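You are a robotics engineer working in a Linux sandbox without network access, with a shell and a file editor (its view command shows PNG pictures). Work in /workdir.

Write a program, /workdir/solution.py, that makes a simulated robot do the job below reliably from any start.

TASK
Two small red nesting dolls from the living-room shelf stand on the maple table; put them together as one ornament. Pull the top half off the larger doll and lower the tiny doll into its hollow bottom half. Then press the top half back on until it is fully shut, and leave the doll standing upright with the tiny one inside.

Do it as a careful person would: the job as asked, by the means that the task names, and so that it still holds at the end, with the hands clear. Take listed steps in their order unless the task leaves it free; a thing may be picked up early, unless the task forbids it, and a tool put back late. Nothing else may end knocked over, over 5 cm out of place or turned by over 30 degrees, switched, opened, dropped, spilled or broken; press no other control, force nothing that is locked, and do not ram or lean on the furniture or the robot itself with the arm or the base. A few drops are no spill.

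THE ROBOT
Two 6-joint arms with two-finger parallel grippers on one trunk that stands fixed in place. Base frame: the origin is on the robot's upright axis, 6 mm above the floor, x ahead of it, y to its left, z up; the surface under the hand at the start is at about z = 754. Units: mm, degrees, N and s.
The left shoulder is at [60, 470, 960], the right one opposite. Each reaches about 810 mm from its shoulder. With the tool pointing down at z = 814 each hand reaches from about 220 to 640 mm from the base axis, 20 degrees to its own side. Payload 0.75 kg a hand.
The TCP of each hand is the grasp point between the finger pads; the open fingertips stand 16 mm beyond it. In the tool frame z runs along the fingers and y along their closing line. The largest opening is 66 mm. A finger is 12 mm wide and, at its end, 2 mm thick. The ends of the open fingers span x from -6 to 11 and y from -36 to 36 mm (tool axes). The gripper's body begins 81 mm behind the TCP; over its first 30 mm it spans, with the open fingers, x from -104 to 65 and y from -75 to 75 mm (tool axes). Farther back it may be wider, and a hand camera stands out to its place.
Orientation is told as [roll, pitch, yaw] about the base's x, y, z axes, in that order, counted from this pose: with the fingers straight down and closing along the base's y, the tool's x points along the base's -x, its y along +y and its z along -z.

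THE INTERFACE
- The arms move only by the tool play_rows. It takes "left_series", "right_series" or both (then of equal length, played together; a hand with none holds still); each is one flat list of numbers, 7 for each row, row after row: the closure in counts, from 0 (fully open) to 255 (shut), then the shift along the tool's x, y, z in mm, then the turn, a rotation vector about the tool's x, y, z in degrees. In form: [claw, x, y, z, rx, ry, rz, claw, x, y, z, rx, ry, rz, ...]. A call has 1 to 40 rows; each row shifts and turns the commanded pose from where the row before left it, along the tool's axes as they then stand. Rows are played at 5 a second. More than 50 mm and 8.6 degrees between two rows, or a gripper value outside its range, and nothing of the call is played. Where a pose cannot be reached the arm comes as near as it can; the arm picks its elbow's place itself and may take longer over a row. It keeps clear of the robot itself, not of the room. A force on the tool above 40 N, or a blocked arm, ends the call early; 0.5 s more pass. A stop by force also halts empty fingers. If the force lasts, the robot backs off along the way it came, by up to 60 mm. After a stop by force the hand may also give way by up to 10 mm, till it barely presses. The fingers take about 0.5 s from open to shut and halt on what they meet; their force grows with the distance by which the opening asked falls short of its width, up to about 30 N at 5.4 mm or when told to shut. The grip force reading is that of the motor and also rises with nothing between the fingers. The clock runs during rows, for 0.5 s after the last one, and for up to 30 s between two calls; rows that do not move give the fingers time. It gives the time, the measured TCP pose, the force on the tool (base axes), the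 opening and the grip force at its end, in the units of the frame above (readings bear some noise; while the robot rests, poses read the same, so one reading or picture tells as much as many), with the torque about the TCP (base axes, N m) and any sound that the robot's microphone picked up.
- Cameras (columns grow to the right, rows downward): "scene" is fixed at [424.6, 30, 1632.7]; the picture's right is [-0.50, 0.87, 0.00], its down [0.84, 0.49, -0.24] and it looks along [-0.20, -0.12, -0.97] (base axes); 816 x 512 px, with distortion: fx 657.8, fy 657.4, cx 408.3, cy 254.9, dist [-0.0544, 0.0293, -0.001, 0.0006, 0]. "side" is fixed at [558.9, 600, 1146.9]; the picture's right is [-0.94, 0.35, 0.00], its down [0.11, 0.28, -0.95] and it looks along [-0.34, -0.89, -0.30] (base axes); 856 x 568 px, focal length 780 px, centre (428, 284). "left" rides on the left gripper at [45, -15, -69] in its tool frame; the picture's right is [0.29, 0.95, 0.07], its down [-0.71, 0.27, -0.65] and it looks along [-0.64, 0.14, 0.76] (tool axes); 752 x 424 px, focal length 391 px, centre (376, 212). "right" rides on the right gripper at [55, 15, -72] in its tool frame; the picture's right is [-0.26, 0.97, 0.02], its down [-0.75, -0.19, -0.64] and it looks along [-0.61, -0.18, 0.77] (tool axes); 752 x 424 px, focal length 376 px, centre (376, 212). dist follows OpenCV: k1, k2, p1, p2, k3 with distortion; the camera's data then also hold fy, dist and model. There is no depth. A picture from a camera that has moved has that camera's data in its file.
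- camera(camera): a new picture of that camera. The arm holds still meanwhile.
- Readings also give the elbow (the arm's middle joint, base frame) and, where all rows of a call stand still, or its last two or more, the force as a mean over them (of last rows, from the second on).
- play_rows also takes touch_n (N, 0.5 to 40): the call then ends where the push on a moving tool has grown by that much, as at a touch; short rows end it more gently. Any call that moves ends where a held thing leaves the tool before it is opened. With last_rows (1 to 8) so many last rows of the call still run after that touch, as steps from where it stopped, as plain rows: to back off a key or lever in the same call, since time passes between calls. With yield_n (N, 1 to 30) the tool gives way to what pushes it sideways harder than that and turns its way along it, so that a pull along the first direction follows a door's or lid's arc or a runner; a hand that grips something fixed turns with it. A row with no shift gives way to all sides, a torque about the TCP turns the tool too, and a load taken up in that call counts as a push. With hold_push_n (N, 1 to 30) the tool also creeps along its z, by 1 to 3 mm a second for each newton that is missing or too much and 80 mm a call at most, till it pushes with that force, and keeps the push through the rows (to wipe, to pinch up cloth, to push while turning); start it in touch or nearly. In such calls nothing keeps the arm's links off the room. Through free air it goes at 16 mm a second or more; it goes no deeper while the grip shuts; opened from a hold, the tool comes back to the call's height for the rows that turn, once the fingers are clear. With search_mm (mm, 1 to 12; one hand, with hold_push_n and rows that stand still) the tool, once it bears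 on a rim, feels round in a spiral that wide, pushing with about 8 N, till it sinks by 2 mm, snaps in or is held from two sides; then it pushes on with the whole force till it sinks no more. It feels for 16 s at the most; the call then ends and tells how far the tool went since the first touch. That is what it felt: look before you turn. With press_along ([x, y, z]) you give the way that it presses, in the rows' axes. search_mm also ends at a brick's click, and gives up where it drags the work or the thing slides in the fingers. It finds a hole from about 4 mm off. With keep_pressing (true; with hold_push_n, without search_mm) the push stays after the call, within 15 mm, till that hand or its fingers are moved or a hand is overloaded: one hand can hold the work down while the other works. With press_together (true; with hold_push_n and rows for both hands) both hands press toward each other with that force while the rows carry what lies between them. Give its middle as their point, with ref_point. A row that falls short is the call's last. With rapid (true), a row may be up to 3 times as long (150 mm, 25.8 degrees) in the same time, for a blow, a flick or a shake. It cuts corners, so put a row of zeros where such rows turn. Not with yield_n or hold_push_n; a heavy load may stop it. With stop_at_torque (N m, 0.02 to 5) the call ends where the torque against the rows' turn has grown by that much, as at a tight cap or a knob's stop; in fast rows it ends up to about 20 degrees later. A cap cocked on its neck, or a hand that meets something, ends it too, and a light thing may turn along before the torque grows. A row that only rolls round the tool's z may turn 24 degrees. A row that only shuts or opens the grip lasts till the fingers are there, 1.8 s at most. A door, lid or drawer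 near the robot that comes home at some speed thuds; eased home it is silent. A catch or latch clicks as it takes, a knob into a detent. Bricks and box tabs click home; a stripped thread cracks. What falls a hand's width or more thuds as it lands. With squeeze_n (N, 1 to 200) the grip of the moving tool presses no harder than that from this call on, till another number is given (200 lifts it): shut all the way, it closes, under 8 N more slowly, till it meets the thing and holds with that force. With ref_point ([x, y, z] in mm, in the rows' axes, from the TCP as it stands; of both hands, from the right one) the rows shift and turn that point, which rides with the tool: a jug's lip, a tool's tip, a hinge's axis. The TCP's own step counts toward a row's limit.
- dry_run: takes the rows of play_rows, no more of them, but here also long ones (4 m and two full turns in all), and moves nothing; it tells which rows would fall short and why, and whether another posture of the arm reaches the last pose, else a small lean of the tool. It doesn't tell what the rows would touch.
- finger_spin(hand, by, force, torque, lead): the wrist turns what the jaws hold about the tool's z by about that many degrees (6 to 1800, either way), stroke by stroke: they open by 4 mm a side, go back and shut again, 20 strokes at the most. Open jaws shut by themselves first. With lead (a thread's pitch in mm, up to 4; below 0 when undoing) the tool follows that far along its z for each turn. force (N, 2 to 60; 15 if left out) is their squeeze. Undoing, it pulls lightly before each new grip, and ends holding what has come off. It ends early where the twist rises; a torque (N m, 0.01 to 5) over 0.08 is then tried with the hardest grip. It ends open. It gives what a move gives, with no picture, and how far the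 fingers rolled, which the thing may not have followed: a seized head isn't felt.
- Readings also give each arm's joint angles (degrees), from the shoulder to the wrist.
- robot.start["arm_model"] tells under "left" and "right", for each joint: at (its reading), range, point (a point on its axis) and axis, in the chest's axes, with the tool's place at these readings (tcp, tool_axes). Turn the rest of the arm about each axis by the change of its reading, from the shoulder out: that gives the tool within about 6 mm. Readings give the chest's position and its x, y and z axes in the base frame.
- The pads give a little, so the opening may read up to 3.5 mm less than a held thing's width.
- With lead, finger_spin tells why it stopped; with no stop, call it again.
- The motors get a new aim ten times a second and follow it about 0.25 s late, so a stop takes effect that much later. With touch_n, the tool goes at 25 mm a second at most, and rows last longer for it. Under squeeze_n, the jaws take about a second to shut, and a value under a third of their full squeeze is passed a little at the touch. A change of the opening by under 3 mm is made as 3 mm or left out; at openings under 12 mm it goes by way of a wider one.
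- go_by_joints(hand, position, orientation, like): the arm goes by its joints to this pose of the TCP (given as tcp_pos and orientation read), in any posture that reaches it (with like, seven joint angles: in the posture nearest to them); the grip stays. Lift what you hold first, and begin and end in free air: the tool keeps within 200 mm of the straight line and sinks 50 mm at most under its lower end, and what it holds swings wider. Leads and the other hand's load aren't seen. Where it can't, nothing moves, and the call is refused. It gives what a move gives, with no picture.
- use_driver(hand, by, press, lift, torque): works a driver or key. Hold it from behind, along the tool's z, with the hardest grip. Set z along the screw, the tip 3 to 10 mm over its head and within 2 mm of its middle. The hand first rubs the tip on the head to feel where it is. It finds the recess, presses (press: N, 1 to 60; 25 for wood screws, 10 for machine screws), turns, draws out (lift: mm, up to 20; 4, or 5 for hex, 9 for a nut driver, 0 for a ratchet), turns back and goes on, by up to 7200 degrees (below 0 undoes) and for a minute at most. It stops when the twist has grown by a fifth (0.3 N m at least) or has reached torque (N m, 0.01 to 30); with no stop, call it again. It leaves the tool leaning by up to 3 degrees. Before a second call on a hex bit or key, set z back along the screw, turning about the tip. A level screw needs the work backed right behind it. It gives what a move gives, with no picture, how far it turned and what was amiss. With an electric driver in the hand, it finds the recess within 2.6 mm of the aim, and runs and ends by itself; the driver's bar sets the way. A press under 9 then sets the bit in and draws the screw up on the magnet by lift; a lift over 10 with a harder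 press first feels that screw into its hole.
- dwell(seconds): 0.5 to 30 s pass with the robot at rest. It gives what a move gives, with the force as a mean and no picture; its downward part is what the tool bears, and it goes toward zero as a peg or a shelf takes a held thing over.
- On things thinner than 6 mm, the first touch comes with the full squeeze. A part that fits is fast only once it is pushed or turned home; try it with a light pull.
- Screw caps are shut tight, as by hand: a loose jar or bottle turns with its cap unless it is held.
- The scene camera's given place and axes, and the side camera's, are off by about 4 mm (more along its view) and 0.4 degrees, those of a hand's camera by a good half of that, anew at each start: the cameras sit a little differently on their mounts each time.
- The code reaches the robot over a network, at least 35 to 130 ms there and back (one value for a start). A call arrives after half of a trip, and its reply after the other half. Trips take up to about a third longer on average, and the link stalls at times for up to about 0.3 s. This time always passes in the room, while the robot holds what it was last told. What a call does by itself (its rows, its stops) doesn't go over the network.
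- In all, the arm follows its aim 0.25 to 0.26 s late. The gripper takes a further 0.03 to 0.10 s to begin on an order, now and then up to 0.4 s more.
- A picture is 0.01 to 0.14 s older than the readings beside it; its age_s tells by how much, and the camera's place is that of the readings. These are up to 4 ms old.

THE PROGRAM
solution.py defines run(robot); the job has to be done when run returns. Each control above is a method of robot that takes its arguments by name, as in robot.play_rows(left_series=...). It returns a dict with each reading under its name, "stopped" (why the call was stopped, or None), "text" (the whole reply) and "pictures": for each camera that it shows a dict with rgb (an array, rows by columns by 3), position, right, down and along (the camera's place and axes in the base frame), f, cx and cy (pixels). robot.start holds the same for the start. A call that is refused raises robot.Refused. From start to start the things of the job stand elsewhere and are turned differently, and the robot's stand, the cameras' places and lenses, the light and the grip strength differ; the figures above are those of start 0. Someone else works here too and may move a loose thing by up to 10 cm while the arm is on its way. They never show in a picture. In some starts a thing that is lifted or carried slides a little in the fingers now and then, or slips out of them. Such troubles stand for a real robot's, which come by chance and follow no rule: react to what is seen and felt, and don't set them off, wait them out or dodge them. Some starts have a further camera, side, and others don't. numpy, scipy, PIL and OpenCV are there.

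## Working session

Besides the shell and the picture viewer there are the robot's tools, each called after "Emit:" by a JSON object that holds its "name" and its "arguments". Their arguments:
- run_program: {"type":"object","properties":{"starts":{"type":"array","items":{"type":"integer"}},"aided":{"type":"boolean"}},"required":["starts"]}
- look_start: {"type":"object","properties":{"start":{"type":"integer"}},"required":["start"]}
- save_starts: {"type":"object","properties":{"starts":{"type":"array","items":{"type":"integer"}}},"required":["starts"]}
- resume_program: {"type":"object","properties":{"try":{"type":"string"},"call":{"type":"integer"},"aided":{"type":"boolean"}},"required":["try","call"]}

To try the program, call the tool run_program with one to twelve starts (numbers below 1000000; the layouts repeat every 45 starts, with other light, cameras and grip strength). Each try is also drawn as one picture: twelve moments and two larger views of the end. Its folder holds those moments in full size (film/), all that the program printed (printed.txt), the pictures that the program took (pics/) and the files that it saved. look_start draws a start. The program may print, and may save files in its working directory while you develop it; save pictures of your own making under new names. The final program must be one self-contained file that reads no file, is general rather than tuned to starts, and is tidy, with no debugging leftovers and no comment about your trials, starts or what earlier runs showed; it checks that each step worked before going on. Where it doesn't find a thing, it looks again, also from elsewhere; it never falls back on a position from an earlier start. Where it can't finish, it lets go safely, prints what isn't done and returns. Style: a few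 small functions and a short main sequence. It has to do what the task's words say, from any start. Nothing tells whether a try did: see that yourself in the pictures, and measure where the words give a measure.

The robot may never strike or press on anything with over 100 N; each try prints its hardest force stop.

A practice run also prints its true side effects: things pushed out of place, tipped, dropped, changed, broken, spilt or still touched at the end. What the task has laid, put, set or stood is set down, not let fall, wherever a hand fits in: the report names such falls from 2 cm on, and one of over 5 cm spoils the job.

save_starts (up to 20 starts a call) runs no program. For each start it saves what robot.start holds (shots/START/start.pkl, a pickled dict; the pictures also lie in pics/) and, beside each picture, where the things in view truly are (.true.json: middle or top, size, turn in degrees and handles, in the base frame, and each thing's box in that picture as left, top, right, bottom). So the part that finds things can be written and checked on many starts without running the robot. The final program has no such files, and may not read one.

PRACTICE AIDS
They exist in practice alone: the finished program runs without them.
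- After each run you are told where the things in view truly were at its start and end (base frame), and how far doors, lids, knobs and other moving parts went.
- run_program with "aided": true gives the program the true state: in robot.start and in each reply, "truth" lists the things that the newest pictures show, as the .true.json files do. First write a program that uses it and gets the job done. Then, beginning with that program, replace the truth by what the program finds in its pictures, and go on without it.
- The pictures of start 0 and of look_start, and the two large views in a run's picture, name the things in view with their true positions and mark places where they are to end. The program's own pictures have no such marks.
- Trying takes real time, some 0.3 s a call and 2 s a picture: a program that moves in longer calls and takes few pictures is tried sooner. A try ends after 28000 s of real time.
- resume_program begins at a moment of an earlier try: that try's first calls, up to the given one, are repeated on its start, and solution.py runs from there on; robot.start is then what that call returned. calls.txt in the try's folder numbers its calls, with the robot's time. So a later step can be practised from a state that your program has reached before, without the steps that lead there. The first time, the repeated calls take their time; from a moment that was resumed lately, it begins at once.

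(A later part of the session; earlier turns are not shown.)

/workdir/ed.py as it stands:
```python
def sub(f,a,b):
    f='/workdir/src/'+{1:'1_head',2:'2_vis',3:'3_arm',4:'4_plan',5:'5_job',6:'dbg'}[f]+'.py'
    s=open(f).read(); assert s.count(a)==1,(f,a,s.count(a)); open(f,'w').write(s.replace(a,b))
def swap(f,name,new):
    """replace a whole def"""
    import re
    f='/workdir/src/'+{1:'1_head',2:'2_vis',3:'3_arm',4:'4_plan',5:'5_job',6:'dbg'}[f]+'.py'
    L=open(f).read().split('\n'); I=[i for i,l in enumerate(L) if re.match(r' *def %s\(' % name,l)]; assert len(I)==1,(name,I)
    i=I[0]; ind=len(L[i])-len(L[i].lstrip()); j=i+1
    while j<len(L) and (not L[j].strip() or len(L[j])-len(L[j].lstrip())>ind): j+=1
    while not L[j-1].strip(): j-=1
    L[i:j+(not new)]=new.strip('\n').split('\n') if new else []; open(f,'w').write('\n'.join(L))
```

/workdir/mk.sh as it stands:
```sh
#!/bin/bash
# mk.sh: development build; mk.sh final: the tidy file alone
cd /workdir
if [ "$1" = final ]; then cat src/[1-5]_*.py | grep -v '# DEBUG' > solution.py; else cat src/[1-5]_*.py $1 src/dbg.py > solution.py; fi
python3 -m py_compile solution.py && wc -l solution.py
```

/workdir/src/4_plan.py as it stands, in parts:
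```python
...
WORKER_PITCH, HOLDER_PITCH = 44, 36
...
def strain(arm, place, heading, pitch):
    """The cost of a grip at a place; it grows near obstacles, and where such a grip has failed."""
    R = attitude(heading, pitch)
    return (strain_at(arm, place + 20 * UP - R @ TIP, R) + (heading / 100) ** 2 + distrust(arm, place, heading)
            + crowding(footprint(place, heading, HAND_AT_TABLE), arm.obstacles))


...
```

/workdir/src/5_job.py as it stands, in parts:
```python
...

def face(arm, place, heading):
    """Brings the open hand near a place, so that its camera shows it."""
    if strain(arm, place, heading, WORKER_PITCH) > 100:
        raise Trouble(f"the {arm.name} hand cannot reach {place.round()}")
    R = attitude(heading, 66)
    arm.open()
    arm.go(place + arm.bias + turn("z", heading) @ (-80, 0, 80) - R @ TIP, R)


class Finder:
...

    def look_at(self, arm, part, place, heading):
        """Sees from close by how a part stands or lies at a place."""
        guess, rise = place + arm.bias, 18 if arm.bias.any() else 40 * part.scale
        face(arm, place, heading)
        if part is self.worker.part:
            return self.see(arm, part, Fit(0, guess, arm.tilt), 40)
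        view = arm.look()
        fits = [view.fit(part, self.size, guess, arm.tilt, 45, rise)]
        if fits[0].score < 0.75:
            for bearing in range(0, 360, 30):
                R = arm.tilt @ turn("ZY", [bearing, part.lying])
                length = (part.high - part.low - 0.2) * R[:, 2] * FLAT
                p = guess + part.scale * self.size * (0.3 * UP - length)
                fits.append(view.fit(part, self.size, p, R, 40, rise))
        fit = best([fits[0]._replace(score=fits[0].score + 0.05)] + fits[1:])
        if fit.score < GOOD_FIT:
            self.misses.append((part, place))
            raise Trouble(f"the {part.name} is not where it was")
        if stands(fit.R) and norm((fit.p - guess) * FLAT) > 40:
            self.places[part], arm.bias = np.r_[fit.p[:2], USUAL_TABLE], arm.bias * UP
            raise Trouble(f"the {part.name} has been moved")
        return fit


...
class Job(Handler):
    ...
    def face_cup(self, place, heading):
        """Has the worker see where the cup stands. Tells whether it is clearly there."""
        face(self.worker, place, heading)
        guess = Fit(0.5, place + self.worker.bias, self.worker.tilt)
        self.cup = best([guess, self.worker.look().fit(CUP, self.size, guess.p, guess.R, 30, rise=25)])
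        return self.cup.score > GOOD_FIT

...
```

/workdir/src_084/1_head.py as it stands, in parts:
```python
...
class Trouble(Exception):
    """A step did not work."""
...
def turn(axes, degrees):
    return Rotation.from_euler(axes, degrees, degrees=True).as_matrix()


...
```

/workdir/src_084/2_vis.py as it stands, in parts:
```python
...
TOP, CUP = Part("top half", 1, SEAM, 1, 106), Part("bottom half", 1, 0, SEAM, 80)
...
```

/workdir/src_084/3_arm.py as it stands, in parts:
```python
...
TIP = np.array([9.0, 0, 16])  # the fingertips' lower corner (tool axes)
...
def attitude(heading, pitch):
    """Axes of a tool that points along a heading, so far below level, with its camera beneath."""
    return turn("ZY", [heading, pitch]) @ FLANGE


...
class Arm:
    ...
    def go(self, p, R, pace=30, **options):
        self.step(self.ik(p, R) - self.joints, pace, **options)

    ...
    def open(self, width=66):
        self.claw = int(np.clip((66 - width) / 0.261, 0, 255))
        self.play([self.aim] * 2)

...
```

```bash
cd /workdir && ./L 88.174 | tail -70
```

```text
SHORT r row 1 (row 1: the arm would meet the other arm; short by 36.0 mm and 2.0 degrees)
SHORT r row 1 (row 1: the arm would meet the other arm; short by 36.0 mm and 2.0 degrees)
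SHORT r row 1 (row 1: the arm would meet the other arm; short by 35.0 mm and 2.0 degrees)
SHORT r row 1 (row 1: the arm would meet the other arm; short by 37.0 mm and 2.0 degrees)
SHORT r row 1 (row 1: the arm would meet the other arm; short by 36.0 mm and 2.0 degrees)
SHORT r row 1 (row 1: the arm would meet the other arm; short by 36.0 mm and 2.0 degrees)
SHORT r row 1 (row 1: the arm would meet the other arm; short by 36.0 mm and 2.0 degrees)
SHORT r row 1 (row 1: the arm would meet the other arm; short by 35.0 mm and 2.0 degrees)
SHORT r row 1 (row 1: the arm would meet the other arm; short by 36.0 mm and 2.0 degrees)
SHORT r row 1 (row 1: the arm would meet the other arm; short by 37.0 mm and 2.0 degrees)
SHORT r row 1 (row 1: the arm would meet the other arm; short by 36.0 mm and 2.0 degrees)
Trouble: the right hand cannot get to [372.0 -25.0 791.0]
 > recover
SHORT l row 1 (row 1: the arm would meet the other arm; short by 21.0 mm and 2.0 degrees)
SHORT l row 1 (row 1: the arm would meet the other arm; short by 5.0 mm and 1.0 degrees)
SHORT l row 1 (row 1: the arm would meet the other arm; short by 23.0 mm and 3.0 degrees)
SHORT l row 1 (row 1: the arm would meet the other arm; short by 19.0 mm and 2.0 degrees)
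 survey [498 -227 28]
 > set_down [374.8 -23.8 760.0] 80
 > carry [373.0 -18.9 759.7] 80 48
SHORT r row 1 (row 1: the arm would meet the other arm; short by 36.0 mm and 2.0 degrees)
SHORT r row 1 (row 1: the arm would meet the other arm; short by 36.0 mm and 2.0 degrees)
SHORT r row 1 (row 1: the arm would meet the other arm; short by 36.0 mm and 2.0 degrees)
SHORT r row 1 (row 1: the arm would meet the other arm; short by 36.0 mm and 2.0 degrees)
SHORT r row 1 (row 1: the arm would meet the other arm; short by 36.0 mm and 2.0 degrees)
SHORT r row 1 (row 1: the arm would meet the other arm; short by 36.0 mm and 2.0 degrees)
SHORT r row 1 (row 1: the arm would meet the other arm; short by 36.0 mm and 2.0 degrees)
SHORT r row 1 (row 1: the arm would meet the other arm; short by 36.0 mm and 2.0 degrees)
SHORT r row 1 (row 1: the arm would meet the other arm; short by 36.0 mm and 2.0 degrees)
SHORT r row 1 (row 1: the arm would meet the other arm; short by 37.0 mm and 2.0 degrees)
SHORT r row 1 (row 1: the arm would meet the other arm; short by 36.0 mm and 2.0 degrees)
 > recover
SHORT l row 1 (row 1: the arm would meet the other arm; short by 21.0 mm and 2.0 degrees)
SHORT l row 1 (row 1: the arm would meet the other arm; short by 4.0 mm and 1.0 degrees)
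SHORT l row 1 (row 1: the arm would meet the other arm; short by 23.0 mm and 3.0 degrees)
SHORT l row 1 (row 1: the arm would meet the other arm; short by 19.0 mm and 2.0 degrees)
 survey [498 -227 28]
 > set_down [374.8 -23.8 760.0] 80
 > carry [373.0 -18.9 759.7] 80 48
SHORT r row 1 (row 1: the arm would meet the other arm; short by 36.0 mm and 2.0 degrees)
SHORT r row 1 (row 1: the arm would meet the other arm; short by 36.0 mm and 2.0 degrees)
SHORT r row 1 (row 1: the arm would meet the other arm; short by 36.0 mm and 2.0 degrees)
SHORT r row 1 (row 1: the arm would meet the other arm; short by 36.0 mm and 2.0 degrees)
SHORT r row 1 (row 1: the arm would meet the other arm; short by 35.0 mm and 2.0 degrees)
SHORT r row 1 (row 1: the arm would meet the other arm; short by 36.0 mm and 2.0 degrees)
SHORT r row 1 (row 1: the arm would meet the other arm; short by 36.0 mm and 2.0 degrees)
SHORT r row 1 (row 1: the arm would meet the other arm; short by 37.0 mm and 2.0 degrees)
SHORT r row 1 (row 1: the arm would meet the other arm; short by 36.0 mm and 2.0 degrees)
SHORT r row 1 (row 1: the arm would meet the other arm; short by 36.0 mm and 2.0 degrees)
SHORT r row 1 (row 1: the arm would meet the other arm; short by 36.0 mm and 2.0 degrees)
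 > recover
SHORT l row 1 (row 1: the arm would meet the other arm; short by 22.0 mm and 2.0 degrees)
SHORT l row 1 (row 1: the arm would meet the other arm; short by 4.0 mm and 1.0 degrees)
SHORT l row 1 (row 1: the arm would meet the other arm; short by 24.0 mm and 3.0 degrees)
SHORT l row 1 (row 1: the arm would meet the other arm; short by 19.0 mm and 2.0 degrees)
 survey [498 -227 28]
 > set_down [374.8 -23.8 760.0] 80
 > carry [373.0 -18.9 759.7] 80 48
SHORT r row 1 (row 1: the arm would meet the other arm; short by 36.0 mm and 2.0 degrees)
SHORT r row 1 (row 1: the arm would meet the other arm; short by 36.0 mm and 2.0 degrees)
SHORT r row 1 (row 1: the arm would meet the other arm; short by 36.0 mm and 2.0 degrees)
SHORT r row 1 (row 1: the arm would meet the other arm; short by 37.0 mm and 2.0 degrees)
SHORT r row 1 (row 1: the arm would meet the other arm; short by 36.0 mm and 2.0 degrees)
SHORT r row 1 (row 1: the arm would meet the other arm; short by 35.0 mm and 2.0 degrees)
SHORT r row 1 (row 1: the arm would meet the other arm; short by 36.0 mm and 2.0 degrees)
SHORT r row 1 (row 1: the arm would meet the other arm; short by 36.0 mm and 2.0 degrees)
SHORT r row 1 (row 1: the arm would meet the other arm; short by 36.0 mm and 2.0 degrees)
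SHORT r row 1 (row 1: the arm would meet the other arm; short by 36.0 mm and 2.0 degrees)
SHORT r row 1 (row 1: the arm would meet the other arm; short by 36.0 mm and 2.0 degrees)
Not done: the top is not shut.
```

```bash
cd /workdir && ./L 88.174 | grep -v '^ H ' | uniq -w 30 | head -120; ls runs/088_start174 runs/088_start174/film
```

```text
 > find tiny doll larger doll
 survey [427 6 25] [377 13 16] tin [377 13] lar [426 6]
 plan 9.0 right [450.0 40.0 760.0] 80 -85
 > take right larger doll [426.8 6.2 760.0] 95
 caliper right 31.2 H 55.7
 light larger doll -0.4
 took H 55.7 w 30.0 bias [-5.6 -3.7 0.3]
 > set_down [450.0 40.0 760.0] 80
 > carry [444.4 36.3 760.3] 80 58
 > take left larger doll [450.0 40.0 760.0] -85
 light larger doll 0.7
 took H 55.7 w 31.2 bias [-0.6 3.7 0.1]
 > pull
 HEARD pop 82.1
 survey [378 13 16] tin [377 12]
 > set_down [504.7 -38.8 760.0] 80
 > carry [499.9 -39.8 762.2] 80 48
 > find tiny doll
 survey [378 13 16] [498 -36 24] tin [377 13] top [498 -35]
 > take right tiny doll [377.8 13.0 760.0] 80
Trouble: the right camera does not show the tiny doll where it should be
 > recover
 > find tiny doll
 survey [318 21 16] [498 -36 25] tin [318 20] top [498 -36]
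 > take right tiny doll [318.5 20.7 760.0] 85
 light tiny doll -0.3
 took H 55.7 w 19.0 bias [-3.4 -2.5 0.7]
 > bring 18
 > carry [447.7 -9.8 762.7] 80 45.1
Trouble: stopped in row 7 (right hand): the held thing left the tool; the commanded pose is now the measured one
 > recover
 > find tiny doll
 survey [498 -36 25] [430 11 14] tin [430 11] top [498 -36]
 > take right tiny doll [430.4 11.0 760.0] 80
 > stand_up tiny doll
 lying 18.2 left 0 42 azimuth -18.174087339850477
 light tiny doll -0.3
Trouble: the tiny doll had fallen over
 > recover
 > find tiny doll
 survey [498 -36 25] [377 75 12] tin [377 74] top [498 -36]
 > take right tiny doll [377.3 75.0 760.0] 80
 > stand_up tiny doll
 lying 0.0 left 0 126 azimuth 30.71942449029744
 light tiny doll -0.7
 > set_down [373.1 77.3 760.0] 0
 > carry [372.6 81.0 760.1] 0 48
Trouble: the tiny doll had fallen over
 > recover
 > find tiny doll
 survey [499 -36 25] [384 91 17] tin [383 91] top [498 -36]
 > take right tiny doll [383.6 91.4 760.0] 35
 light tiny doll -1.5
 took H 55.7 w 17.9 bias [-7.7 4.0 4.2]
 > carry [440.9 -22.9 761.3] 80 48
 > take left bottom half [450.0 40.0 760.0] -85
 light bottom half 0.7
 took H 55.7 w 31.2 bias [4.5 6.7 -1.6]
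 > bring 18
 > carry [457.3 -1.8 761.3] 80 45.1
 > hover 8 1.5
 sink room 11.8 short -0.3
 head 0.26
Trouble: stopped in row 30 (left hand): the force on the tool passed its limit at 40 N (the readings are from after the stop); the commanded pose is now the measured one
 > recover
 head 0.29
 > find top half
 survey
 survey [503 -44 25] [463 92 18] top [503 -43]
 > take right top half [503.0 -43.6 760.0] 80
 light top half -1.2
 took H 55.7 w 29.3 bias [-1.8 4.9 -0.3]
 > bring 24
 > carry [455.2 -5.8 762.4] 80 45.1
SHORT r row 4 (row 4: the arm would meet the other arm; short by 12.0 mm and 0.0 degrees)
SHORT r row 1 (row 1: the arm would meet the other arm; short by 30.0 mm and 3.0 degrees)
Trouble: the right hand cannot get to [483.0 -36.0 842.0]
 > recover
 survey [496 -226 25]
 > set_down [374.8 -23.8 760.0] 80
 > carry [373.0 -18.9 759.7] 80 48
SHORT r row 1 (row 1: the arm would meet the other arm; short by 22.0 mm and 1.0 degrees)
SHORT l row 1 (row 1: the arm would meet the other arm; short by 9.0 mm and 2.0 degrees)
SHORT l row 2 (row 2: the arm would meet the other arm; short by 5.0 mm and 0.0 degrees)
Trouble: the right hand cannot get to [372.0 -24.0 790.0]
 > recover
SHORT l row 1 (row 1: the arm would meet the other arm; short by 28.0 mm and 3.0 degrees)
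SHORT l row 2 (row 2: the arm would meet the other arm; short by 6.0 mm and 0.0 degrees)
SHORT l row 1 (row 1: the arm would meet the other arm; short by 23.0 mm and 3.0 degrees)
 survey [497 -226 27]
 > set_down [374.8 -23.8 760.0] 80
 > carry [373.0 -18.9 759.7] 80 48
SHORT r row 1 (row 1: the arm would meet the other arm; short by 30.0 mm and 2.0 degrees)
Trouble: the right hand cannot get to [372.0 -25.0 791.0]
 > recover
SHORT l row 1 (row 1: the arm would meet the other arm; short by 28.0 mm and 2.0 degrees)
SHORT l row 2 (row 2: the arm would meet the other arm; short by 6.0 mm and 0.0 degrees)
SHORT l row 1 (row 1: the arm would meet the other arm; short by 19.0 mm and 2.0 degrees)
 survey [498 -227 28]
 > set_down [374.8 -23.8 760.0] 80
 > carry [373.0 -18.9 759.7] 80 48
SHORT r row 1 (row 1: the arm would meet the other arm; short by 32.0 mm and 2.0 degrees)
Trouble: the right hand cannot get to [372.0 -25.0 791.0]
 > recover
SHORT l row 1 (row 1: the arm would meet the other arm; short by 20.0 mm and 2.0 degrees)
 survey [498 -227 28]
 > set_down [374.8 -23.8 760.0] 80
 > carry [373.0 -18.9 759.7] 80 48
SHORT r row 1 (row 1: the arm would meet the other arm; short by 36.0 mm and 2.0 degrees)
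Trouble: the right hand cannot get to [372.0 -25.0 791.0]
 > recover
SHORT l row 1 (row 1: the arm would meet the other arm; short by 21.0 mm and 2.0 degrees)
 survey [498 -227 28]
 > set_down [374.8 -23.8 760.0] 80
 > carry [373.0 -18.9 759.7] 80 48
SHORT r row 1 (row 1: the arm would meet the other arm; short by 35.0 mm and 2.0 degrees)
Trouble: the right hand cannot get to [372.0 -25.0 791.0]
 > recover
SHORT l row 1 (row 1: the arm would meet the other arm; short by 21.0 mm and 2.0 degrees)
 survey [498 -227 28]
runs/088_start174:
calls.txt
film
film.png
log.pkl
log.txt
pics
printed.txt
solution.py

runs/088_start174/film:
00_0s.png
01_43s.png
02_89s.png
03_127s.png
04_191s.png
05_281s.png
06_406s.png
07_509s.png
08_569s.png
09_635s.png
10_689s.png
11_738s.png
```

```bash
cd /workdir && cat src/2_vis.py; cat src/dbg.py
```

```text
# ---------------------------------------------------------------- seeing

# The dolls' profile, in parts of their height.
HEIGHTS = np.r_[np.linspace(0, 0.95, 20), 0.98, 0.995, 1]
RADII = np.array([.21, .2264, .2415, .2562, .2698, .2796, .2848, .287, .2862, .2826, .2768, .269,
                  .257, .2418, .229, .2199, .2121, .2008, .1797, .1356, .0863, .043, 0])
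ARC = np.r_[0, np.cumsum(np.hypot(np.diff(HEIGHTS), np.diff(RADII)))]
PROFILE = PchipInterpolator(ARC, np.c_[RADII, HEIGHTS])
BELLY, SEAM, LIP, GOLD_BANDS = 2 * RADII.max(), 0.451, 0.053, (0.064, 0.633)
MOUTH_RADIUS, MOUTH_HEIGHT = 0.222, 0.51
CIRCLE = np.array([[np.cos(a), np.sin(a), 0] for a in np.arange(0, 2 * np.pi, 0.09)])

# A part's size against the larger doll, its stretch of the profile, and its tilt when it lies.
Part = namedtuple("Part", "name scale low high lying")
DOLL, TINY = Part("larger doll", 1, 0, 1, 92), Part("tiny doll", 0.654, 0, 1, 98)
TOP, CUP = Part("top half", 1, SEAM, 1, 106), Part("bottom half", 1, 0, SEAM, 80)

# How well a part matches a picture (0 to 1), the middle of its base and its axes.
Fit = namedtuple("Fit", "score p R")

# Corners of a fully open finger as the hand's camera sees it (tool axes).
FINGER = np.array([[-13.6, 36.8, -20.3], [-0.55, 33.2, 16], [9.05, 33.2, 16], [9.05, 35.8, 16],
                   [16.5, 51.4, -20.3]])


def flanks(eye, part):
    """Points and normals where the line of sight grazes a part of unit size."""
    ends = np.interp([part.low + 0.02, part.high - 0.002], HEIGHTS, ARC)
    arc = np.linspace(*ends, int(60 * (part.high - part.low)))
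    (r, z), (dr, dz) = PROFILE(arc).T, unit(PROFILE(arc, 1)).T
    graze = (r * dz - (z - eye[2]) * dr) / (dz * norm(eye[:2]))
    r, z, dr, dz, graze = np.tile(np.array([r, z, dr, dz, graze])[:, abs(graze) < 1], 2)
    a = np.arctan2(eye[1], eye[0]) + np.arccos(graze) * np.repeat([1, -1], len(r) // 2)
    return np.c_[r * np.cos(a), r * np.sin(a), z], np.c_[dz * np.cos(a), dz * np.sin(a), -dr]


def ring(eye, z, side, radius=None):
    """Points and normals of a ring round a part: its near side (1), its far side (-1) or all (0).

    The normals of a side point toward the part's base, and those of a whole ring outward."""
    arc = np.interp(z, HEIGHTS, ARC)
    points, (dr, dz) = (radius or PROFILE(arc)[0]) * CIRCLE + z * UP, unit(PROFILE(arc, 1))
    shown = side * ((dz * CIRCLE - dr * UP) * unit(eye - points)).sum(1) >= 0.1 * abs(side)
    return points[shown], (side or 1) * unit(np.cross(points - eye, np.cross(UP, CIRCLE)))[shown]


def outline(eye, part, size, p, R):
    """Points of a part's visible edges and bands, their normals, and which lie on a band."""
    size = size * part.scale
    eye = R.T @ (eye - p) / size + part.low * UP
    beneath = eye[2] < (0.15 if part == TOP else 0)
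    edges = [flanks(eye, part), ring(eye, part.low, -1 if beneath else 1)]
    if part == TOP and beneath:
        edges.append(ring(eye, SEAM, 1))
    if part == CUP:
        points, normals = ring(eye, SEAM, 1)
        edges.append((points, -normals))
        if eye[2] > 1:
            edges.append(ring(eye, MOUTH_HEIGHT, 0, MOUTH_RADIUS))
    bands = [ring(eye, z, 1) for z in GOLD_BANDS if part.low < z < part.high]
    points, normals = map(np.vstack, zip(*edges, *bands))
    on_band = np.arange(len(points)) >= sum(len(edge) for edge, _ in edges)
    return (points - part.low * UP) * size @ R.T + p, normals @ R.T, on_band


def raised(fit, height):
    return fit._replace(p=fit.p + height * fit.R[:, 2])


def stands(R):
    return R[2, 2] > 0.7


def best(fits):
    return max(fits, key=lambda fit: fit.score)


def robust_solve(J, miss, window, stiffness, prior=0):
    """Least squares for J x = miss that discounts outliers and leans toward a prior."""
    x = np.zeros(J.shape[1])
    for spread in window / np.array([2, 3, 4]):
        weighted = J.T * (miss <= window) / (1 + ((miss - J @ x) / spread) ** 2)
        x = np.linalg.solve(weighted @ J + np.diag(stiffness), weighted @ miss + stiffness * prior)
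    return x


def cut_out(image, pixels):
    """A smoothed patch of an image; what lies beyond the image's edge is filled with its median."""
    patch = map_coordinates(image, pixels, order=1, cval=np.nan)
    return cv2.medianBlur(np.nan_to_num(patch, nan=np.nanmedian(patch)), 5)


class View:
    """A picture with its camera. A doll is darker or redder than whatever lies behind it."""

    def __init__(self, picture, shift=0):
        self.eye = np.array(picture["position"]) + shift
        self.axes = np.array([picture[k] for k in ("right", "down", "along")])
        self.f = picture["f"]
        self.lens = (np.array([[self.f, 0, picture["cx"] - 0.5],
                               [0, picture.get("fy", self.f), picture["cy"] - 0.5], [0, 0, 1]]),
                     np.float64(picture.get("dist", [0] * 5)))
        r, g, _ = cv2.split(cv2.GaussianBlur(np.float32(picture["rgb"]), (0, 0), 0.8))
        self.light, self.red = np.maximum(1.3 * g - 0.3 * r, -5), r - g
        self.redness = np.log((r + 15) / (g + 15))
        self.tone = cv2.GaussianBlur(np.log(g + 15) - 1.5 * self.redness, (0, 0), 2)
        self.free = np.ones(r.shape, np.uint8)

    def project(self, points):
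        local = (np.atleast_2d(points) - self.eye) @ self.axes.T
        return cv2.projectPoints(local, np.zeros(3), np.zeros(3), *self.lens)[0][:, 0]

    def at_height(self, pixel, z):
        ray = np.r_[cv2.undistortPoints(np.float64([[pixel]]), *self.lens)[0, 0], 1] @ self.axes
        return self.eye + ray * (z - self.eye[2]) / min(ray[2], -0.01)

    def hide(self, corners):
        polygon = [cv2.convexHull(self.project(corners).round().astype(np.int32))]
        cv2.fillPoly(self.free, polygon, 0)
        cv2.polylines(self.free, polygon, True, 0, 11)

    def slide(self, points, normals, band, window):
        """The shift across the view, within so many pixels, that best lays an outline on edges."""
        at = self.project(points)
        n = unit(self.project(points + 0.1 * normals) - at)
        at, n = np.r_[at - 2 * n * band[:, None], (at + 2 * n)[band]], np.r_[n, -n[band]]
        pad = 2 * window + 2
        slope = np.array(np.gradient(self.tone)[::-1])
        slope *= self.free / (np.hypot(*slope) + 0.04)
        slope = np.pad(slope, [(0, 0), (pad, pad), (pad, pad)])
        near = ((at > -window) & (at < np.array(self.free.shape[::-1]) + window)).all(1)
        votes = np.zeros((2 * window + 1,) * 2, np.float32)
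        for (x, y), (a, b) in zip(at[near].round().astype(int) + pad, n[near].tolist()):
            patch = slope[:, y - window:y + window + 1, x - window:x + window + 1]
            votes += a * patch[0] + b * patch[1]
        pixels = np.array(cv2.minMaxLoc(votes)[3]) - window
        return pixels @ self.axes[:2] * ((points.mean(0) - self.eye) @ self.axes[2]) / self.f

    def edges(self, points, normals, band, window):
        """For each point: pixels to its edge, pixels per mm of shift, and whether it is in view."""
        at = self.project(points)
        n = unit(self.project(points + 0.1 * normals) - at)
        steps = np.arange(-window - 3, window + 3.01, 0.25)
        probes = np.moveaxis(at[:, None] + steps[:, None] * n[:, None], 2, 0)[::-1]
        light, red = (map_coordinates(m, probes, order=1, mode="nearest")
                      for m in (self.light, self.red))
        free = map_coordinates(self.free, probes, order=0)[:, 12:-12] > 0
        ridge = light[:, 12:-12] - np.maximum(light[:, 24:], light[:, :-24])
        darker, redder = light[:, 16:-8] - light[:, 8:-16], red[:, 8:-16] - red[:, 16:-8]
        step = np.max([darker, -darker / 2, redder], axis=0)
        strength = np.where(band[:, None], 1.5 * ridge, step) * free
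        peaks = strength * (strength >= np.maximum(cv2.dilate(strength, np.ones((1, 9))), 5))
        merit = peaks / (peaks + 10) * (2 - (steps[12:-12] / window) ** 2)
        seen = free[:, free.shape[1] // 2]
        miss = np.where(seen & peaks.any(1), steps[12:-12][merit.argmax(1)], 1e3)
        J = np.stack([10 * ((self.project(points + 0.1 * d) - at) * n).sum(1) for d in LEVEL], 1)
        return miss, J, seen

    def refine(self, part, size, p, R, windows=(9, 6, 4, 3, 2, 3)):
        """Settles a part's pose on the nearby edges."""
        expected, stiffness = R, np.repeat([0.01, 0.9, 0.9 if stands(R) else 0.02], [3, 2, 1])
        for window in windows:
            points, normals, band = outline(self.eye, part, size, p, R)
            if len(points) < 10 or (p - self.eye) @ self.axes[2] < 30:
                return Fit(0, p, R)
            miss, J, seen = self.edges(points, normals, band, window)
            J = np.c_[J, np.radians(np.cross(points - p, J))]
            x = robust_solve(J, miss, window, stiffness, np.r_[0, 0, 0, rotvec(expected @ R.T)])
            p, R = p + x[:3], matrix(x[3:]) @ R
        return Fit((abs(miss) < 1.1).sum() / max(seen.sum(), min(0.6 * len(seen), 75)), p, R)

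    def fit(self, part, size, p, R, doubt, rise=np.inf):
        """The best pose of a part within about `doubt` mm of p, and within `rise` of its height."""
        half = R[:, 2] * size * part.scale * (part.high - part.low) / 2
        sight, fits = p + half - self.eye, [Fit(0, p, R), self.refine(part, size, p, R)]
        depths = int(doubt / norm(sight) / 0.06) + 1
        for k in range(-depths, depths + 1):
            guess = p + sight * (1.06 ** k - 1)
            for window in (int(doubt * self.f / norm(sight)), 8):
                guess = guess + self.slide(*outline(self.eye, part, size, guess, R), window)
            fits.append(self.refine(part, size, guess, R))

        def plausible(fit):
            return norm(fit.p - p) < 1.5 * doubt + 5 and abs(fit.p - p)[2] < rise

        # The bands and their reflections can hold a fit a little too high or too low.
        fit = best(filter(plausible, fits))
        fits = [self.refine(part, size, raised(fit, by).p, R) for by in (-3, 3)]
        return best(filter(plausible, [fit] + fits))

    def redness_at(self, points):
        return map_coordinates(self.redness, self.project(points).T[::-1], order=1)

    def shows_head(self, place):
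        """Whether a place is clearly redder than what is round it."""
        inner, outer = (self.redness_at(place + r * CIRCLE @ self.axes).mean() for r in (3, 14))
        print("   head %.2f" % (inner - outer))  # DEBUG
        return inner > outer + 0.09

    def clutter(self, place):
        """A cost that grows as the table round a place is less evenly coloured."""
        patch = [place + (x, y, 0) for x, y in product(range(-25, 26, 5), repeat=2)]
        return min((self.redness_at(patch).std() / 0.08) ** 2, 3)

    def books(self, z):
        """Discs (x, y, radius) that cover the large red things at about that height."""
        red = np.uint8(self.redness > np.median(self.redness[self.light > self.light.mean()]) + 0.3)
        for operation in (cv2.MORPH_CLOSE, cv2.MORPH_OPEN):
            red = cv2.morphologyEx(red, operation, np.ones((31, 31), np.uint8))
        places = [self.at_height(12 * pixel[::-1], z) for pixel in np.argwhere(red[::12, ::12])]
        return np.reshape([(x, y, 12) for x, y, _ in places], (-1, 3))

    def heads(self, z):
        """Place and diameter of each small, dark red spot at about that height, roundest first."""
        blurred = cv2.GaussianBlur(self.redness, (0, 0), 3.5)
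        excess = cv2.morphologyEx(blurred, cv2.MORPH_TOPHAT, np.ones((61, 61), np.uint8))
        peaks = (blurred == cv2.dilate(blurred, np.ones((15, 15), np.uint8))) & (excess > 0.1)
        grid, found = np.mgrid[-30:31, -30:31], []
        r = np.hypot(*grid)
        for peak in np.argwhere(peaks & (self.free > 0)):
            scale = self.f / ((self.at_height(peak[::-1], z) - self.eye) @ self.axes[2])
            pixels = peak[:, None, None] + scale * grid
            redness, light = cut_out(self.redness, pixels), cut_out(self.light, pixels)
            core, border = r < 5, abs(r - 27) < 3
            redness -= np.median(redness[border])
            contrast, mottle = np.median(redness[core]), np.percentile(abs(redness[border]), 60)
            shade = np.median(light[core]) / max(np.median(light[border]), 1)
            if scale > 0.3 and 0.11 < contrast < 0.62 and mottle < 0.1 and shade < 0.78:
                labels = cv2.connectedComponents(np.uint8(redness > contrast / 2), connectivity=4)[1]
                spot = binary_fill_holes(labels == np.bincount(labels[core])[1:].argmax() + 1)
                diameter = 2 * np.sqrt(spot.sum() / np.pi)
                spread = np.sqrt(8 * grid[:, spot].var(axis=1).sum()) / diameter
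                place = self.at_height(pixels[::-1, spot].mean(1), z)
                if 11 < diameter < 33 and spread < 1.4 and all(norm(place - s[1]) > 12 for s in found):
                    found.append((spread + 0.1 * shade, place, diameter))
        return [spot[1:] for spot in sorted(found, key=lambda spot: spot[0])]




# ======== development logging only
import pickle as _pk, traceback as _tb
np.set_printoptions(precision=1, suppress=True, linewidth=200, floatmode='fixed')
_LOG = []; _print = print; _TXT = []
def print(*a, end='\n'):
    s = ' '.join(map(str, a)) + end; _TXT.append(s)
def _truth(t):
    return ' '.join('%s%s/%d' % (x['name'][:3], [int(c) for c in x['centre']], x.get('tilt', -1)) for x in t or [] if 'doll' in x['name'])
def _wrap(cls, name, fn):
    old = getattr(cls, name); setattr(cls, name, lambda s, *a, **k: fn(old, s, *a, **k))
def _play(old, s, poses, **k):
    try: old(s, poses, **k)
    finally:
        r = s.reading
        print('      .', s.name[0], r['time_s'], s.pos, 'lead', s.ik(*s.aim, s.joints) - s.joints, 'w', s.width, 'F', np.array(r[s.name + '_force']).round().astype(int))
def _call(old, s, c, **k):
    r = old(s, c, **k)
    if r.get('heard'): print('  HEARD', r['heard'], r['time_s'])
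    for l in r.get('text', '').split('\n'):
        if 'out of reach' in l: print('SHORT', l[:1], l[l.find('row'):][:120])
    return r
_wrap(Link, 'call', _call)
def _view(old, s, picture, shift=0):
    old(s, picture, shift); s.log = dict(pic=picture, shift=shift, hide=[], fits=[], n=len(_LOG), truth=_TR[0]); _LOG.append(s.log)
    print('      . pic', s.log['n'], _truth(_TR[0]))
def _hide(old, s, c): s.log['hide'].append(c); old(s, c)
def _fit(old, s, part, size, p, R, doubt, *a, **k):
    f = old(s, part, size, p, R, doubt, *a, **k); s.log['fits'].append((tuple(part), size, p, R, doubt, tuple(f)))
    print('      . fit', part.name, '%.2f' % f.score, f.p, 'moved', f.p - p, 'tilt', rotvec(f.R)[:2], 'H %.1f' % size); return f
def _stage(name):
    def fn(old, s, *a, **k):
        print(' >', name, *[x.name if hasattr(x, 'name') else np.round(x, 1) for x in a if not isinstance(x, (Fit, list))]); r = old(s, *a, **k)
        if name == 'take': print('   took H %.1f w %.1f' % (s.size, a[0].width), 'bias', a[0].bias)
        return r
    return fn
_TR = [None]; DBG = []
_mp = make_plan
def make_plan(*a):
    p = _mp(*a); print(' plan %.1f' % p.cost, p.worker.name, p.place, p.heading, p.holder_heading); return p
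_wrap(Arm, 'play', _play); _wrap(View, '__init__', _view); _wrap(View, 'hide', _hide); _wrap(View, 'fit', _fit)
for _n in 'seek_cup take pry pull set_down hover carry finish press seat find right recover bring stand_up'.split():
    if hasattr(Job, _n): _wrap(Job, _n, _stage(_n))
class _Robot:
    def __init__(s, r): s._r = r
    def __getattr__(s, k): return getattr(s._r, k)
    def camera(s, **k):
        r = s._r.camera(**k); _TR[0] = r.get('truth'); return r
_run = run
def run(robot):
    try: _run(_Robot(robot))
    except Exception: print(_tb.format_exc())
    T = ''.join(_TXT); open('log.txt', 'w').write(T); _pk.dump(_LOG, open('log.pkl', 'wb'))
    _print('\n'.join(l for l in T.split('\n') if l and (l[0] != ' ' or l.startswith('  HEARD') or l.startswith('  File'))).replace('  HEARD ', '').replace('; the commanded pose is now the measured one', '').replace('\n', '; ')[-420:])
```

View /workdir/runs/088_start174/film.png

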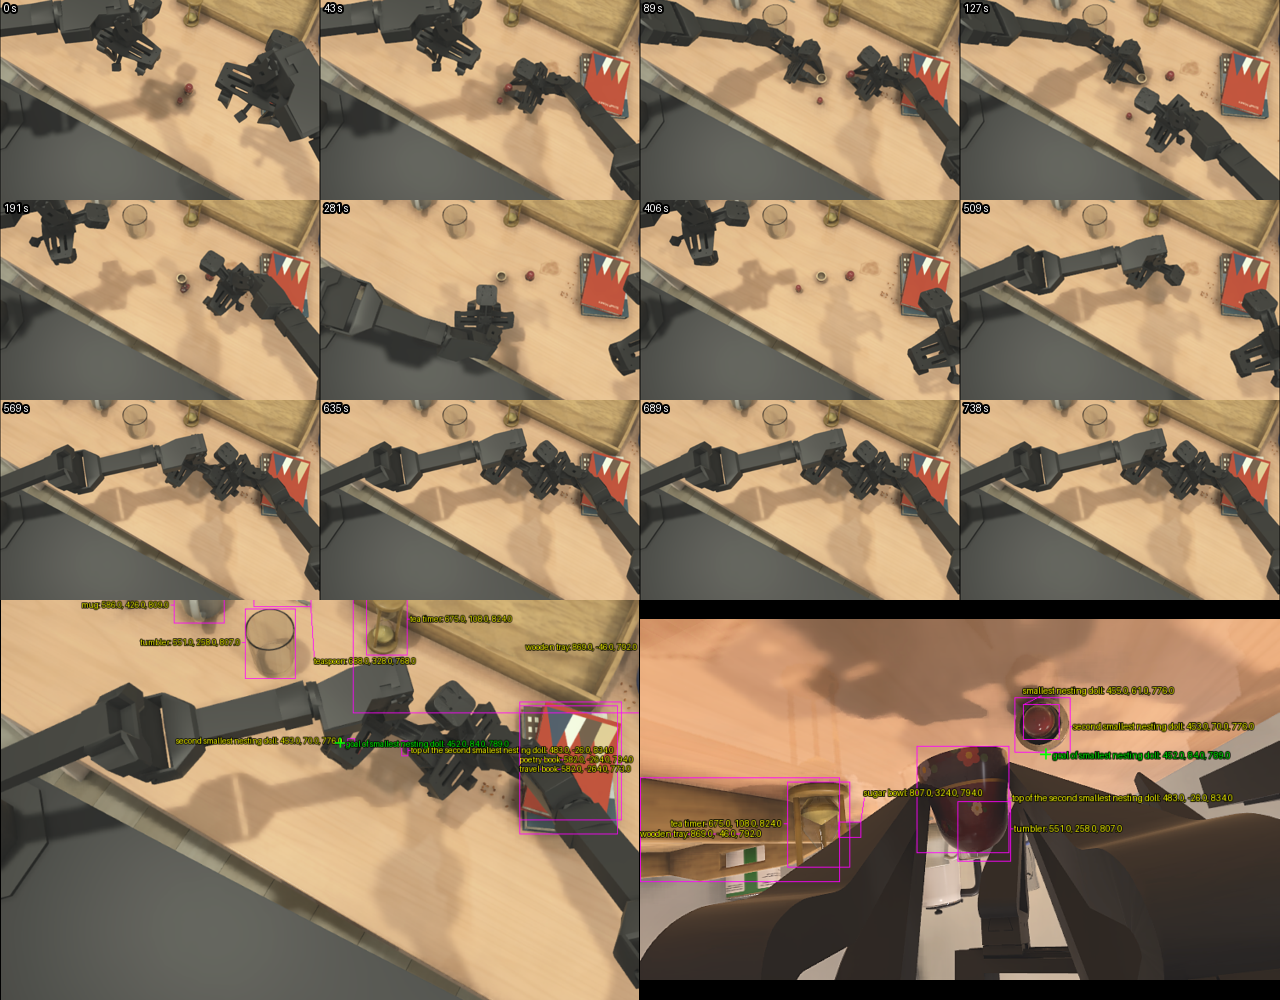

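```bash
cd /workdir && cat x_tip.py; ./L 88.174 'bring 24' 40
```

```text
_nest = Job.nest_tiny
def _tipping(s):
    _nest(s)
    if not getattr(s, "tipped", 0):
        s.tipped = 1; stand_by(s.worker); a = s.holder; c = raised(a.load, 14).p
        k = int(s.size * 100) % 3
        T = matrix(turn("z", a.heading) @ [(0, 72, 0), (65, 20, 0), (-65, 20, 0)][k]); p, R = a.pos, a.axes
        a.go(p + 25 * UP, R); a.go(c + T @ (p - c) + (12 if k == 0 else 22) * UP, T @ R); a.open(); a.go(a.pos + 70 * UP, a.axes); a.part = None
        a.go(a.pos + 40 * UP, R)
        raise Trouble("tipped %d" % k)
Job.nest_tiny = _tipping
 > bring 24
 > carry [455.2 -5.8 762.4] 80 45.1
 . r 550.3 [500.2 -43.7 822.3] w 29.3 F [17 12 -11]
 . r 551.3 [499.3 -44.3 821.9] w 29.3 F [-4 -1 -11]
 . r 552.2 [499.4 -44.3 822.3] w 29.3 F [-1 -2 -11]
 . r 553.4 [500.1 -44.1 822.6] w 29.3 F [6 4 -10]
 . r 554.3 [500.1 -44.1 822.6] w 29.3 F [4 2 -12]
 . r 555.3 [500.0 -44.2 822.6] w 29.3 F [1 2 -13]
 . r 556.2 [500.3 -43.7 823.1] w 29.3 F [15 10 -13]
 . r 557.2 [500.3 -43.8 823.1] w 29.3 F [9 5 -16]
 . r 558.1 [500.3 -43.9 823.0] w 29.3 F [2 3 -13]
 . r 559.1 [500.2 -43.9 823.0] w 29.3 F [4 4 -15]
SHORT r row 4 (row 4: the arm would meet the other arm; short by 12.0 mm and 0.0 degrees)
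 . r 560.5 [482.6 -36.3 821.3] w 29.3 F [28 3 -14]
 . pic 91 sec[442,70,808]/71 sma[442,62,809]/71 top[487,-32,817]/1
 . fit top half 1.00 [483.5 -31.2 800.8] moved [0.3 1.2 0.7] tilt [-1.4 -0.5] H 55.7
 . held [10.9 0.3 18.2] [-0.4 0.3] 29.3
 . fit bottom half 0.12 [447.9 19.4 772.0] moved [-3.1 -22.6 9.6] tilt [-0.6 -1.0] H 55.7
 . pic 92 sec[442,70,808]/71 sma[442,62,809]/71 top[487,-32,817]/1
 . fit top half 0.48 [455.2 18.0 736.2] moved [-14.0 4.6 -11.8] tilt [66.4 5.3] H 55.7
 H [19.9 -83.3 3.0] [-1 0] 0.48 0.82 W [36.0 -50.9 2.5] [-1 0] 1.00 0.12 = [19.6 -81.5 3.0] sec[442,70,808]/71 sma[442,62,809]/71 top[487,-32,817]/1
SHORT r row 1 (row 1: the arm would meet the other arm; short by 30.0 mm and 3.0 degrees)
 . r 562.1 [481.4 -35.7 821.1] w 29.3 F [24 3 -16]
SHORT r row 1 (row 1: the arm would meet the other arm; short by 38.0 mm and 3.0 degrees)
 . r 562.8 [481.4 -35.7 821.1] w 29.3 F [23 2 -17]
SHORT r row 1 (row 1: the arm would meet the other arm; short by 39.0 mm and 3.0 degrees)
 . r 563.6 [481.4 -35.7 821.1] w 29.3 F [24 2 -16]
SHORT r row 1 (row 1: the arm would meet the other arm; short by 39.0 mm and 3.0 degrees)
 . r 564.4 [481.4 -35.7 821.1] w 29.3 F [22 2 -18]
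SHORT r row 1 (row 1: the arm would meet the other arm; short by 39.0 mm and 2.0 degrees)
 . r 565.1 [481.4 -35.7 821.1] w 29.3 F [24 2 -17]
SHORT r row 1 (row 1: the arm would meet the other arm; short by 38.0 mm and 2.0 degrees)
 . r 565.9 [481.4 -35.7 821.1] w 29.3 F [24 2 -17]
SHORT r row 1 (row 1: the arm would meet the other arm; short by 38.0 mm and 2.0 degrees)
 . r 566.6 [481.4 -35.7 821.1] w 29.3 F [24 2 -16]
SHORT r row 1 (row 1: the arm would meet the other arm; short by 40.0 mm and 2.0 degrees)
 . r 567.5 [481.4 -35.7 821.1] w 29.3 F [23 3 -17]
SHORT r row 1 (row 1: the arm would meet the other arm; short by 39.0 mm and 3.0 degrees)
 . r 568.2 [481.4 -35.7 821.1] w 29.3 F [24 2 -17]
SHORT r row 1 (row 1: the arm would meet the other arm; short by 39.0 mm and 3.0 degrees)
```

```bash
cd /workdir && ./L 88.172 'set_down .485' 60 | grep -v ' \. l ' | head -50
```

```text
 > set_down [485.1 86.5 760.0] 30
 > carry [487.9 77.0 766.6] 30 58
Trouble: stopped in row 32 (left hand): the held thing left the tool; the commanded pose is now the measured one
 > recover
 . r 1020.8 [304.1 -284.0 999.6] w 65.7 F [-3 -3 -4]
 . r 1023.2 [305.8 -284.9 1037.7] w 65.7 F [-1 0 -10]
 . r 1025.0 [306.0 -288.0 1089.1] w 65.7 F [0 -1 -9]
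 . r 1026.0 [307.2 -290.4 1089.1] w 65.7 F [-10 -7 -10]
 . r 1027.8 [303.4 -281.8 985.3] w 65.7 F [2 2 7]
 . pic 137 sec[498,38,770]/88 sma[500,46,768]/88 top[505,64,771]/88
 > find larger doll
 . pic 138 sec[498,38,770]/88 sma[500,46,768]/88 top[505,64,771]/88
 survey [507 62 21] [540 -210 29] lar [507 61]
 > take left larger doll [507.1 62.0 760.0] 0
 . pic 139 sec[498,38,770]/88 sma[500,46,768]/88 top[505,64,771]/88
 . fit larger doll 0.30 [469.7 57.6 756.2] moved [-40.2 5.1 -10.4] tilt [-2.4 2.9] H 57.5
 . fit larger doll 0.41 [472.8 59.2 766.3] moved [8.7 6.7 -17.5] tilt [0.6 96.1] H 57.5
 . fit larger doll 0.30 [442.4 48.8 793.8] moved [-27.9 19.3 9.9] tilt [-31.4 91.9] H 57.5
 . fit larger doll 0.56 [476.0 38.5 776.3] moved [-11.2 25.7 -7.5] tilt [-53.8 84.0] H 57.5
 . fit larger doll 0.51 [475.4 37.7 777.8] moved [-34.7 31.1 -6.1] tilt [-57.2 79.4] H 57.5
 . fit larger doll 0.21 [490.1 29.6 780.6] moved [-43.0 16.8 -3.2] tilt [-88.7 58.4] H 57.5
 . fit larger doll 0.26 [513.0 39.5 770.5] moved [-36.8 9.9 -13.3] tilt [-109.5 34.8] H 57.5
 . fit larger doll 0.21 [499.3 70.0 792.7] moved [-56.5 17.4 8.9] tilt [123.9 -0.6] H 57.5
 . fit larger doll 0.22 [504.7 86.1 775.0] moved [-45.0 10.5 -8.9] tilt [104.2 34.2] H 57.5
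 . fit larger doll 0.31 [500.0 87.2 767.2] moved [-32.8 -5.1 -16.6] tilt [87.2 54.2] H 57.5
 . fit larger doll 0.44 [483.3 80.9 779.2] moved [-26.5 -17.5 -4.7] tilt [76.3 68.8] H 57.5
 . fit larger doll 0.38 [467.8 85.4 784.1] moved [-19.1 -6.9 0.3] tilt [55.6 83.0] H 57.5
 . fit larger doll 0.28 [448.6 72.4 790.2] moved [-21.6 -3.1 6.3] tilt [21.4 93.2] H 57.5
Trouble: the larger doll is not where it was
 > recover
 . r 1051.1 [303.3 -281.9 985.2] w 65.7 F [0 2 7]
 . r 1053.5 [302.9 -279.9 1021.4] w 65.7 F [1 0 -10]
 . r 1055.3 [301.4 -279.1 1072.5] w 65.7 F [0 -1 -10]
 . r 1056.3 [301.2 -279.3 1072.4] w 65.7 F [-2 -5 -5]
 . r 1058.1 [301.0 -277.9 985.9] w 65.7 F [1 3 7]
 . pic 140 sec[498,38,770]/88 sma[500,46,768]/88 top[505,64,771]/88
 > find larger doll
 . pic 141 sec[498,38,770]/88 sma[500,46,768]/88 top[505,64,771]/88
 survey [507 62 21] [540 -210 29] lar [539 -210]
 > take left larger doll [539.6 -210.3 760.0] -55
Trouble: the left hand cannot reach [540.0 -210.0 760.0]
 > recover
 . r 1069.7 [300.9 -278.0 985.6] w 65.7 F [2 3 7]
 . r 1072.1 [301.0 -277.7 1021.2] w 65.7 F [0 0 -10]
 . r 1073.9 [299.2 -278.9 1072.2] w 65.7 F [1 1 -10]
 . r 1074.9 [299.3 -279.1 1072.0] w 65.7 F [-2 -2 -4]
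```

```bash
cd /workdir && python3 - <<'E'
from ed import *
swap(5,'face','')
sub(5,'''    def look_at(self, arm, part, place, heading):''','''    def face(self, arm, part, place, heading):
        """Brings the open hand near a part's place, so that its camera shows it."""
        if strain(arm, place, heading, WORKER_PITCH) > 100:
            self.misses.append((part, place))
            raise Trouble(f"the {arm.name} hand cannot reach {place.round()}")
        R = attitude(heading, 66)
        arm.open()
        arm.go(place + arm.bias + turn("z", heading) @ (-80, 0, 80) - R @ TIP, R)

    def look_at(self, arm, part, place, heading):''')
sub(5,"        face(arm, place, heading)\n","        self.face(arm, part, place, heading)\n")
sub(5,"        face(self.worker, place, heading)\n","        self.face(self.worker, CUP, place, heading)\n")
E
sed -n 1,25p src/5_job.py; grep -n 'face(' src/*.py; ./mk.sh
```

```text
# ---------------------------------------------------------------- finding

USUAL_SIZE, USUAL_TABLE = 55.0, 760.0  # first guesses only; both are then measured
GOOD_FIT, FAIR_FIT = 0.6, 0.39  # scores that tell what a thing is, and where a known one is
# Poses high at an arm's own side (x, y and heading for the right one), its camera on the table.
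LOOKOUTS = [(300, -280, 45), (420, -380, 90), (330, -520, -30)]


def stand_by(arm, lookout=LOOKOUTS[0]):
    """Lifts a hand clear of the table and takes it aside."""
    x, y, heading = lookout
    arm.go(np.r_[arm.pos[:2], max(arm.pos[2], USUAL_TABLE + 130)], arm.axes)
    arm.go(np.array([x, y * arm.side, USUAL_TABLE + 230]), attitude(heading * arm.side, 90), 40)



class Finder:
    """Keeps track of the dolls' size and of where their parts are."""

    def __init__(self, robot):
        self.link = Link(robot, self.listen)
        self.holder, self.worker = self.arms = [Arm(self.link, "left"), Arm(self.link, "right")]
        self.size, self.sized = USUAL_SIZE, False  # the larger doll's height
        self.parts = {DOLL, TINY}  # what there is apart from each other
        self.places, self.misses = {}, []  # where parts were last seen, and sought in vain
src/5_job.py:96:    def face(self, arm, part, place, heading):
src/5_job.py:108:        self.face(arm, part, place, heading)
src/5_job.py:390:        self.face(self.worker, CUP, place, heading)
1457 solution.py
```

```bash
cd /workdir && python3 - <<'E'
from ed import *
sub(5,"40)\n\n\n\nclass Finder","40)\n\n\nclass Finder")
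E
./mk.sh
```

```text
1456 solution.py
```

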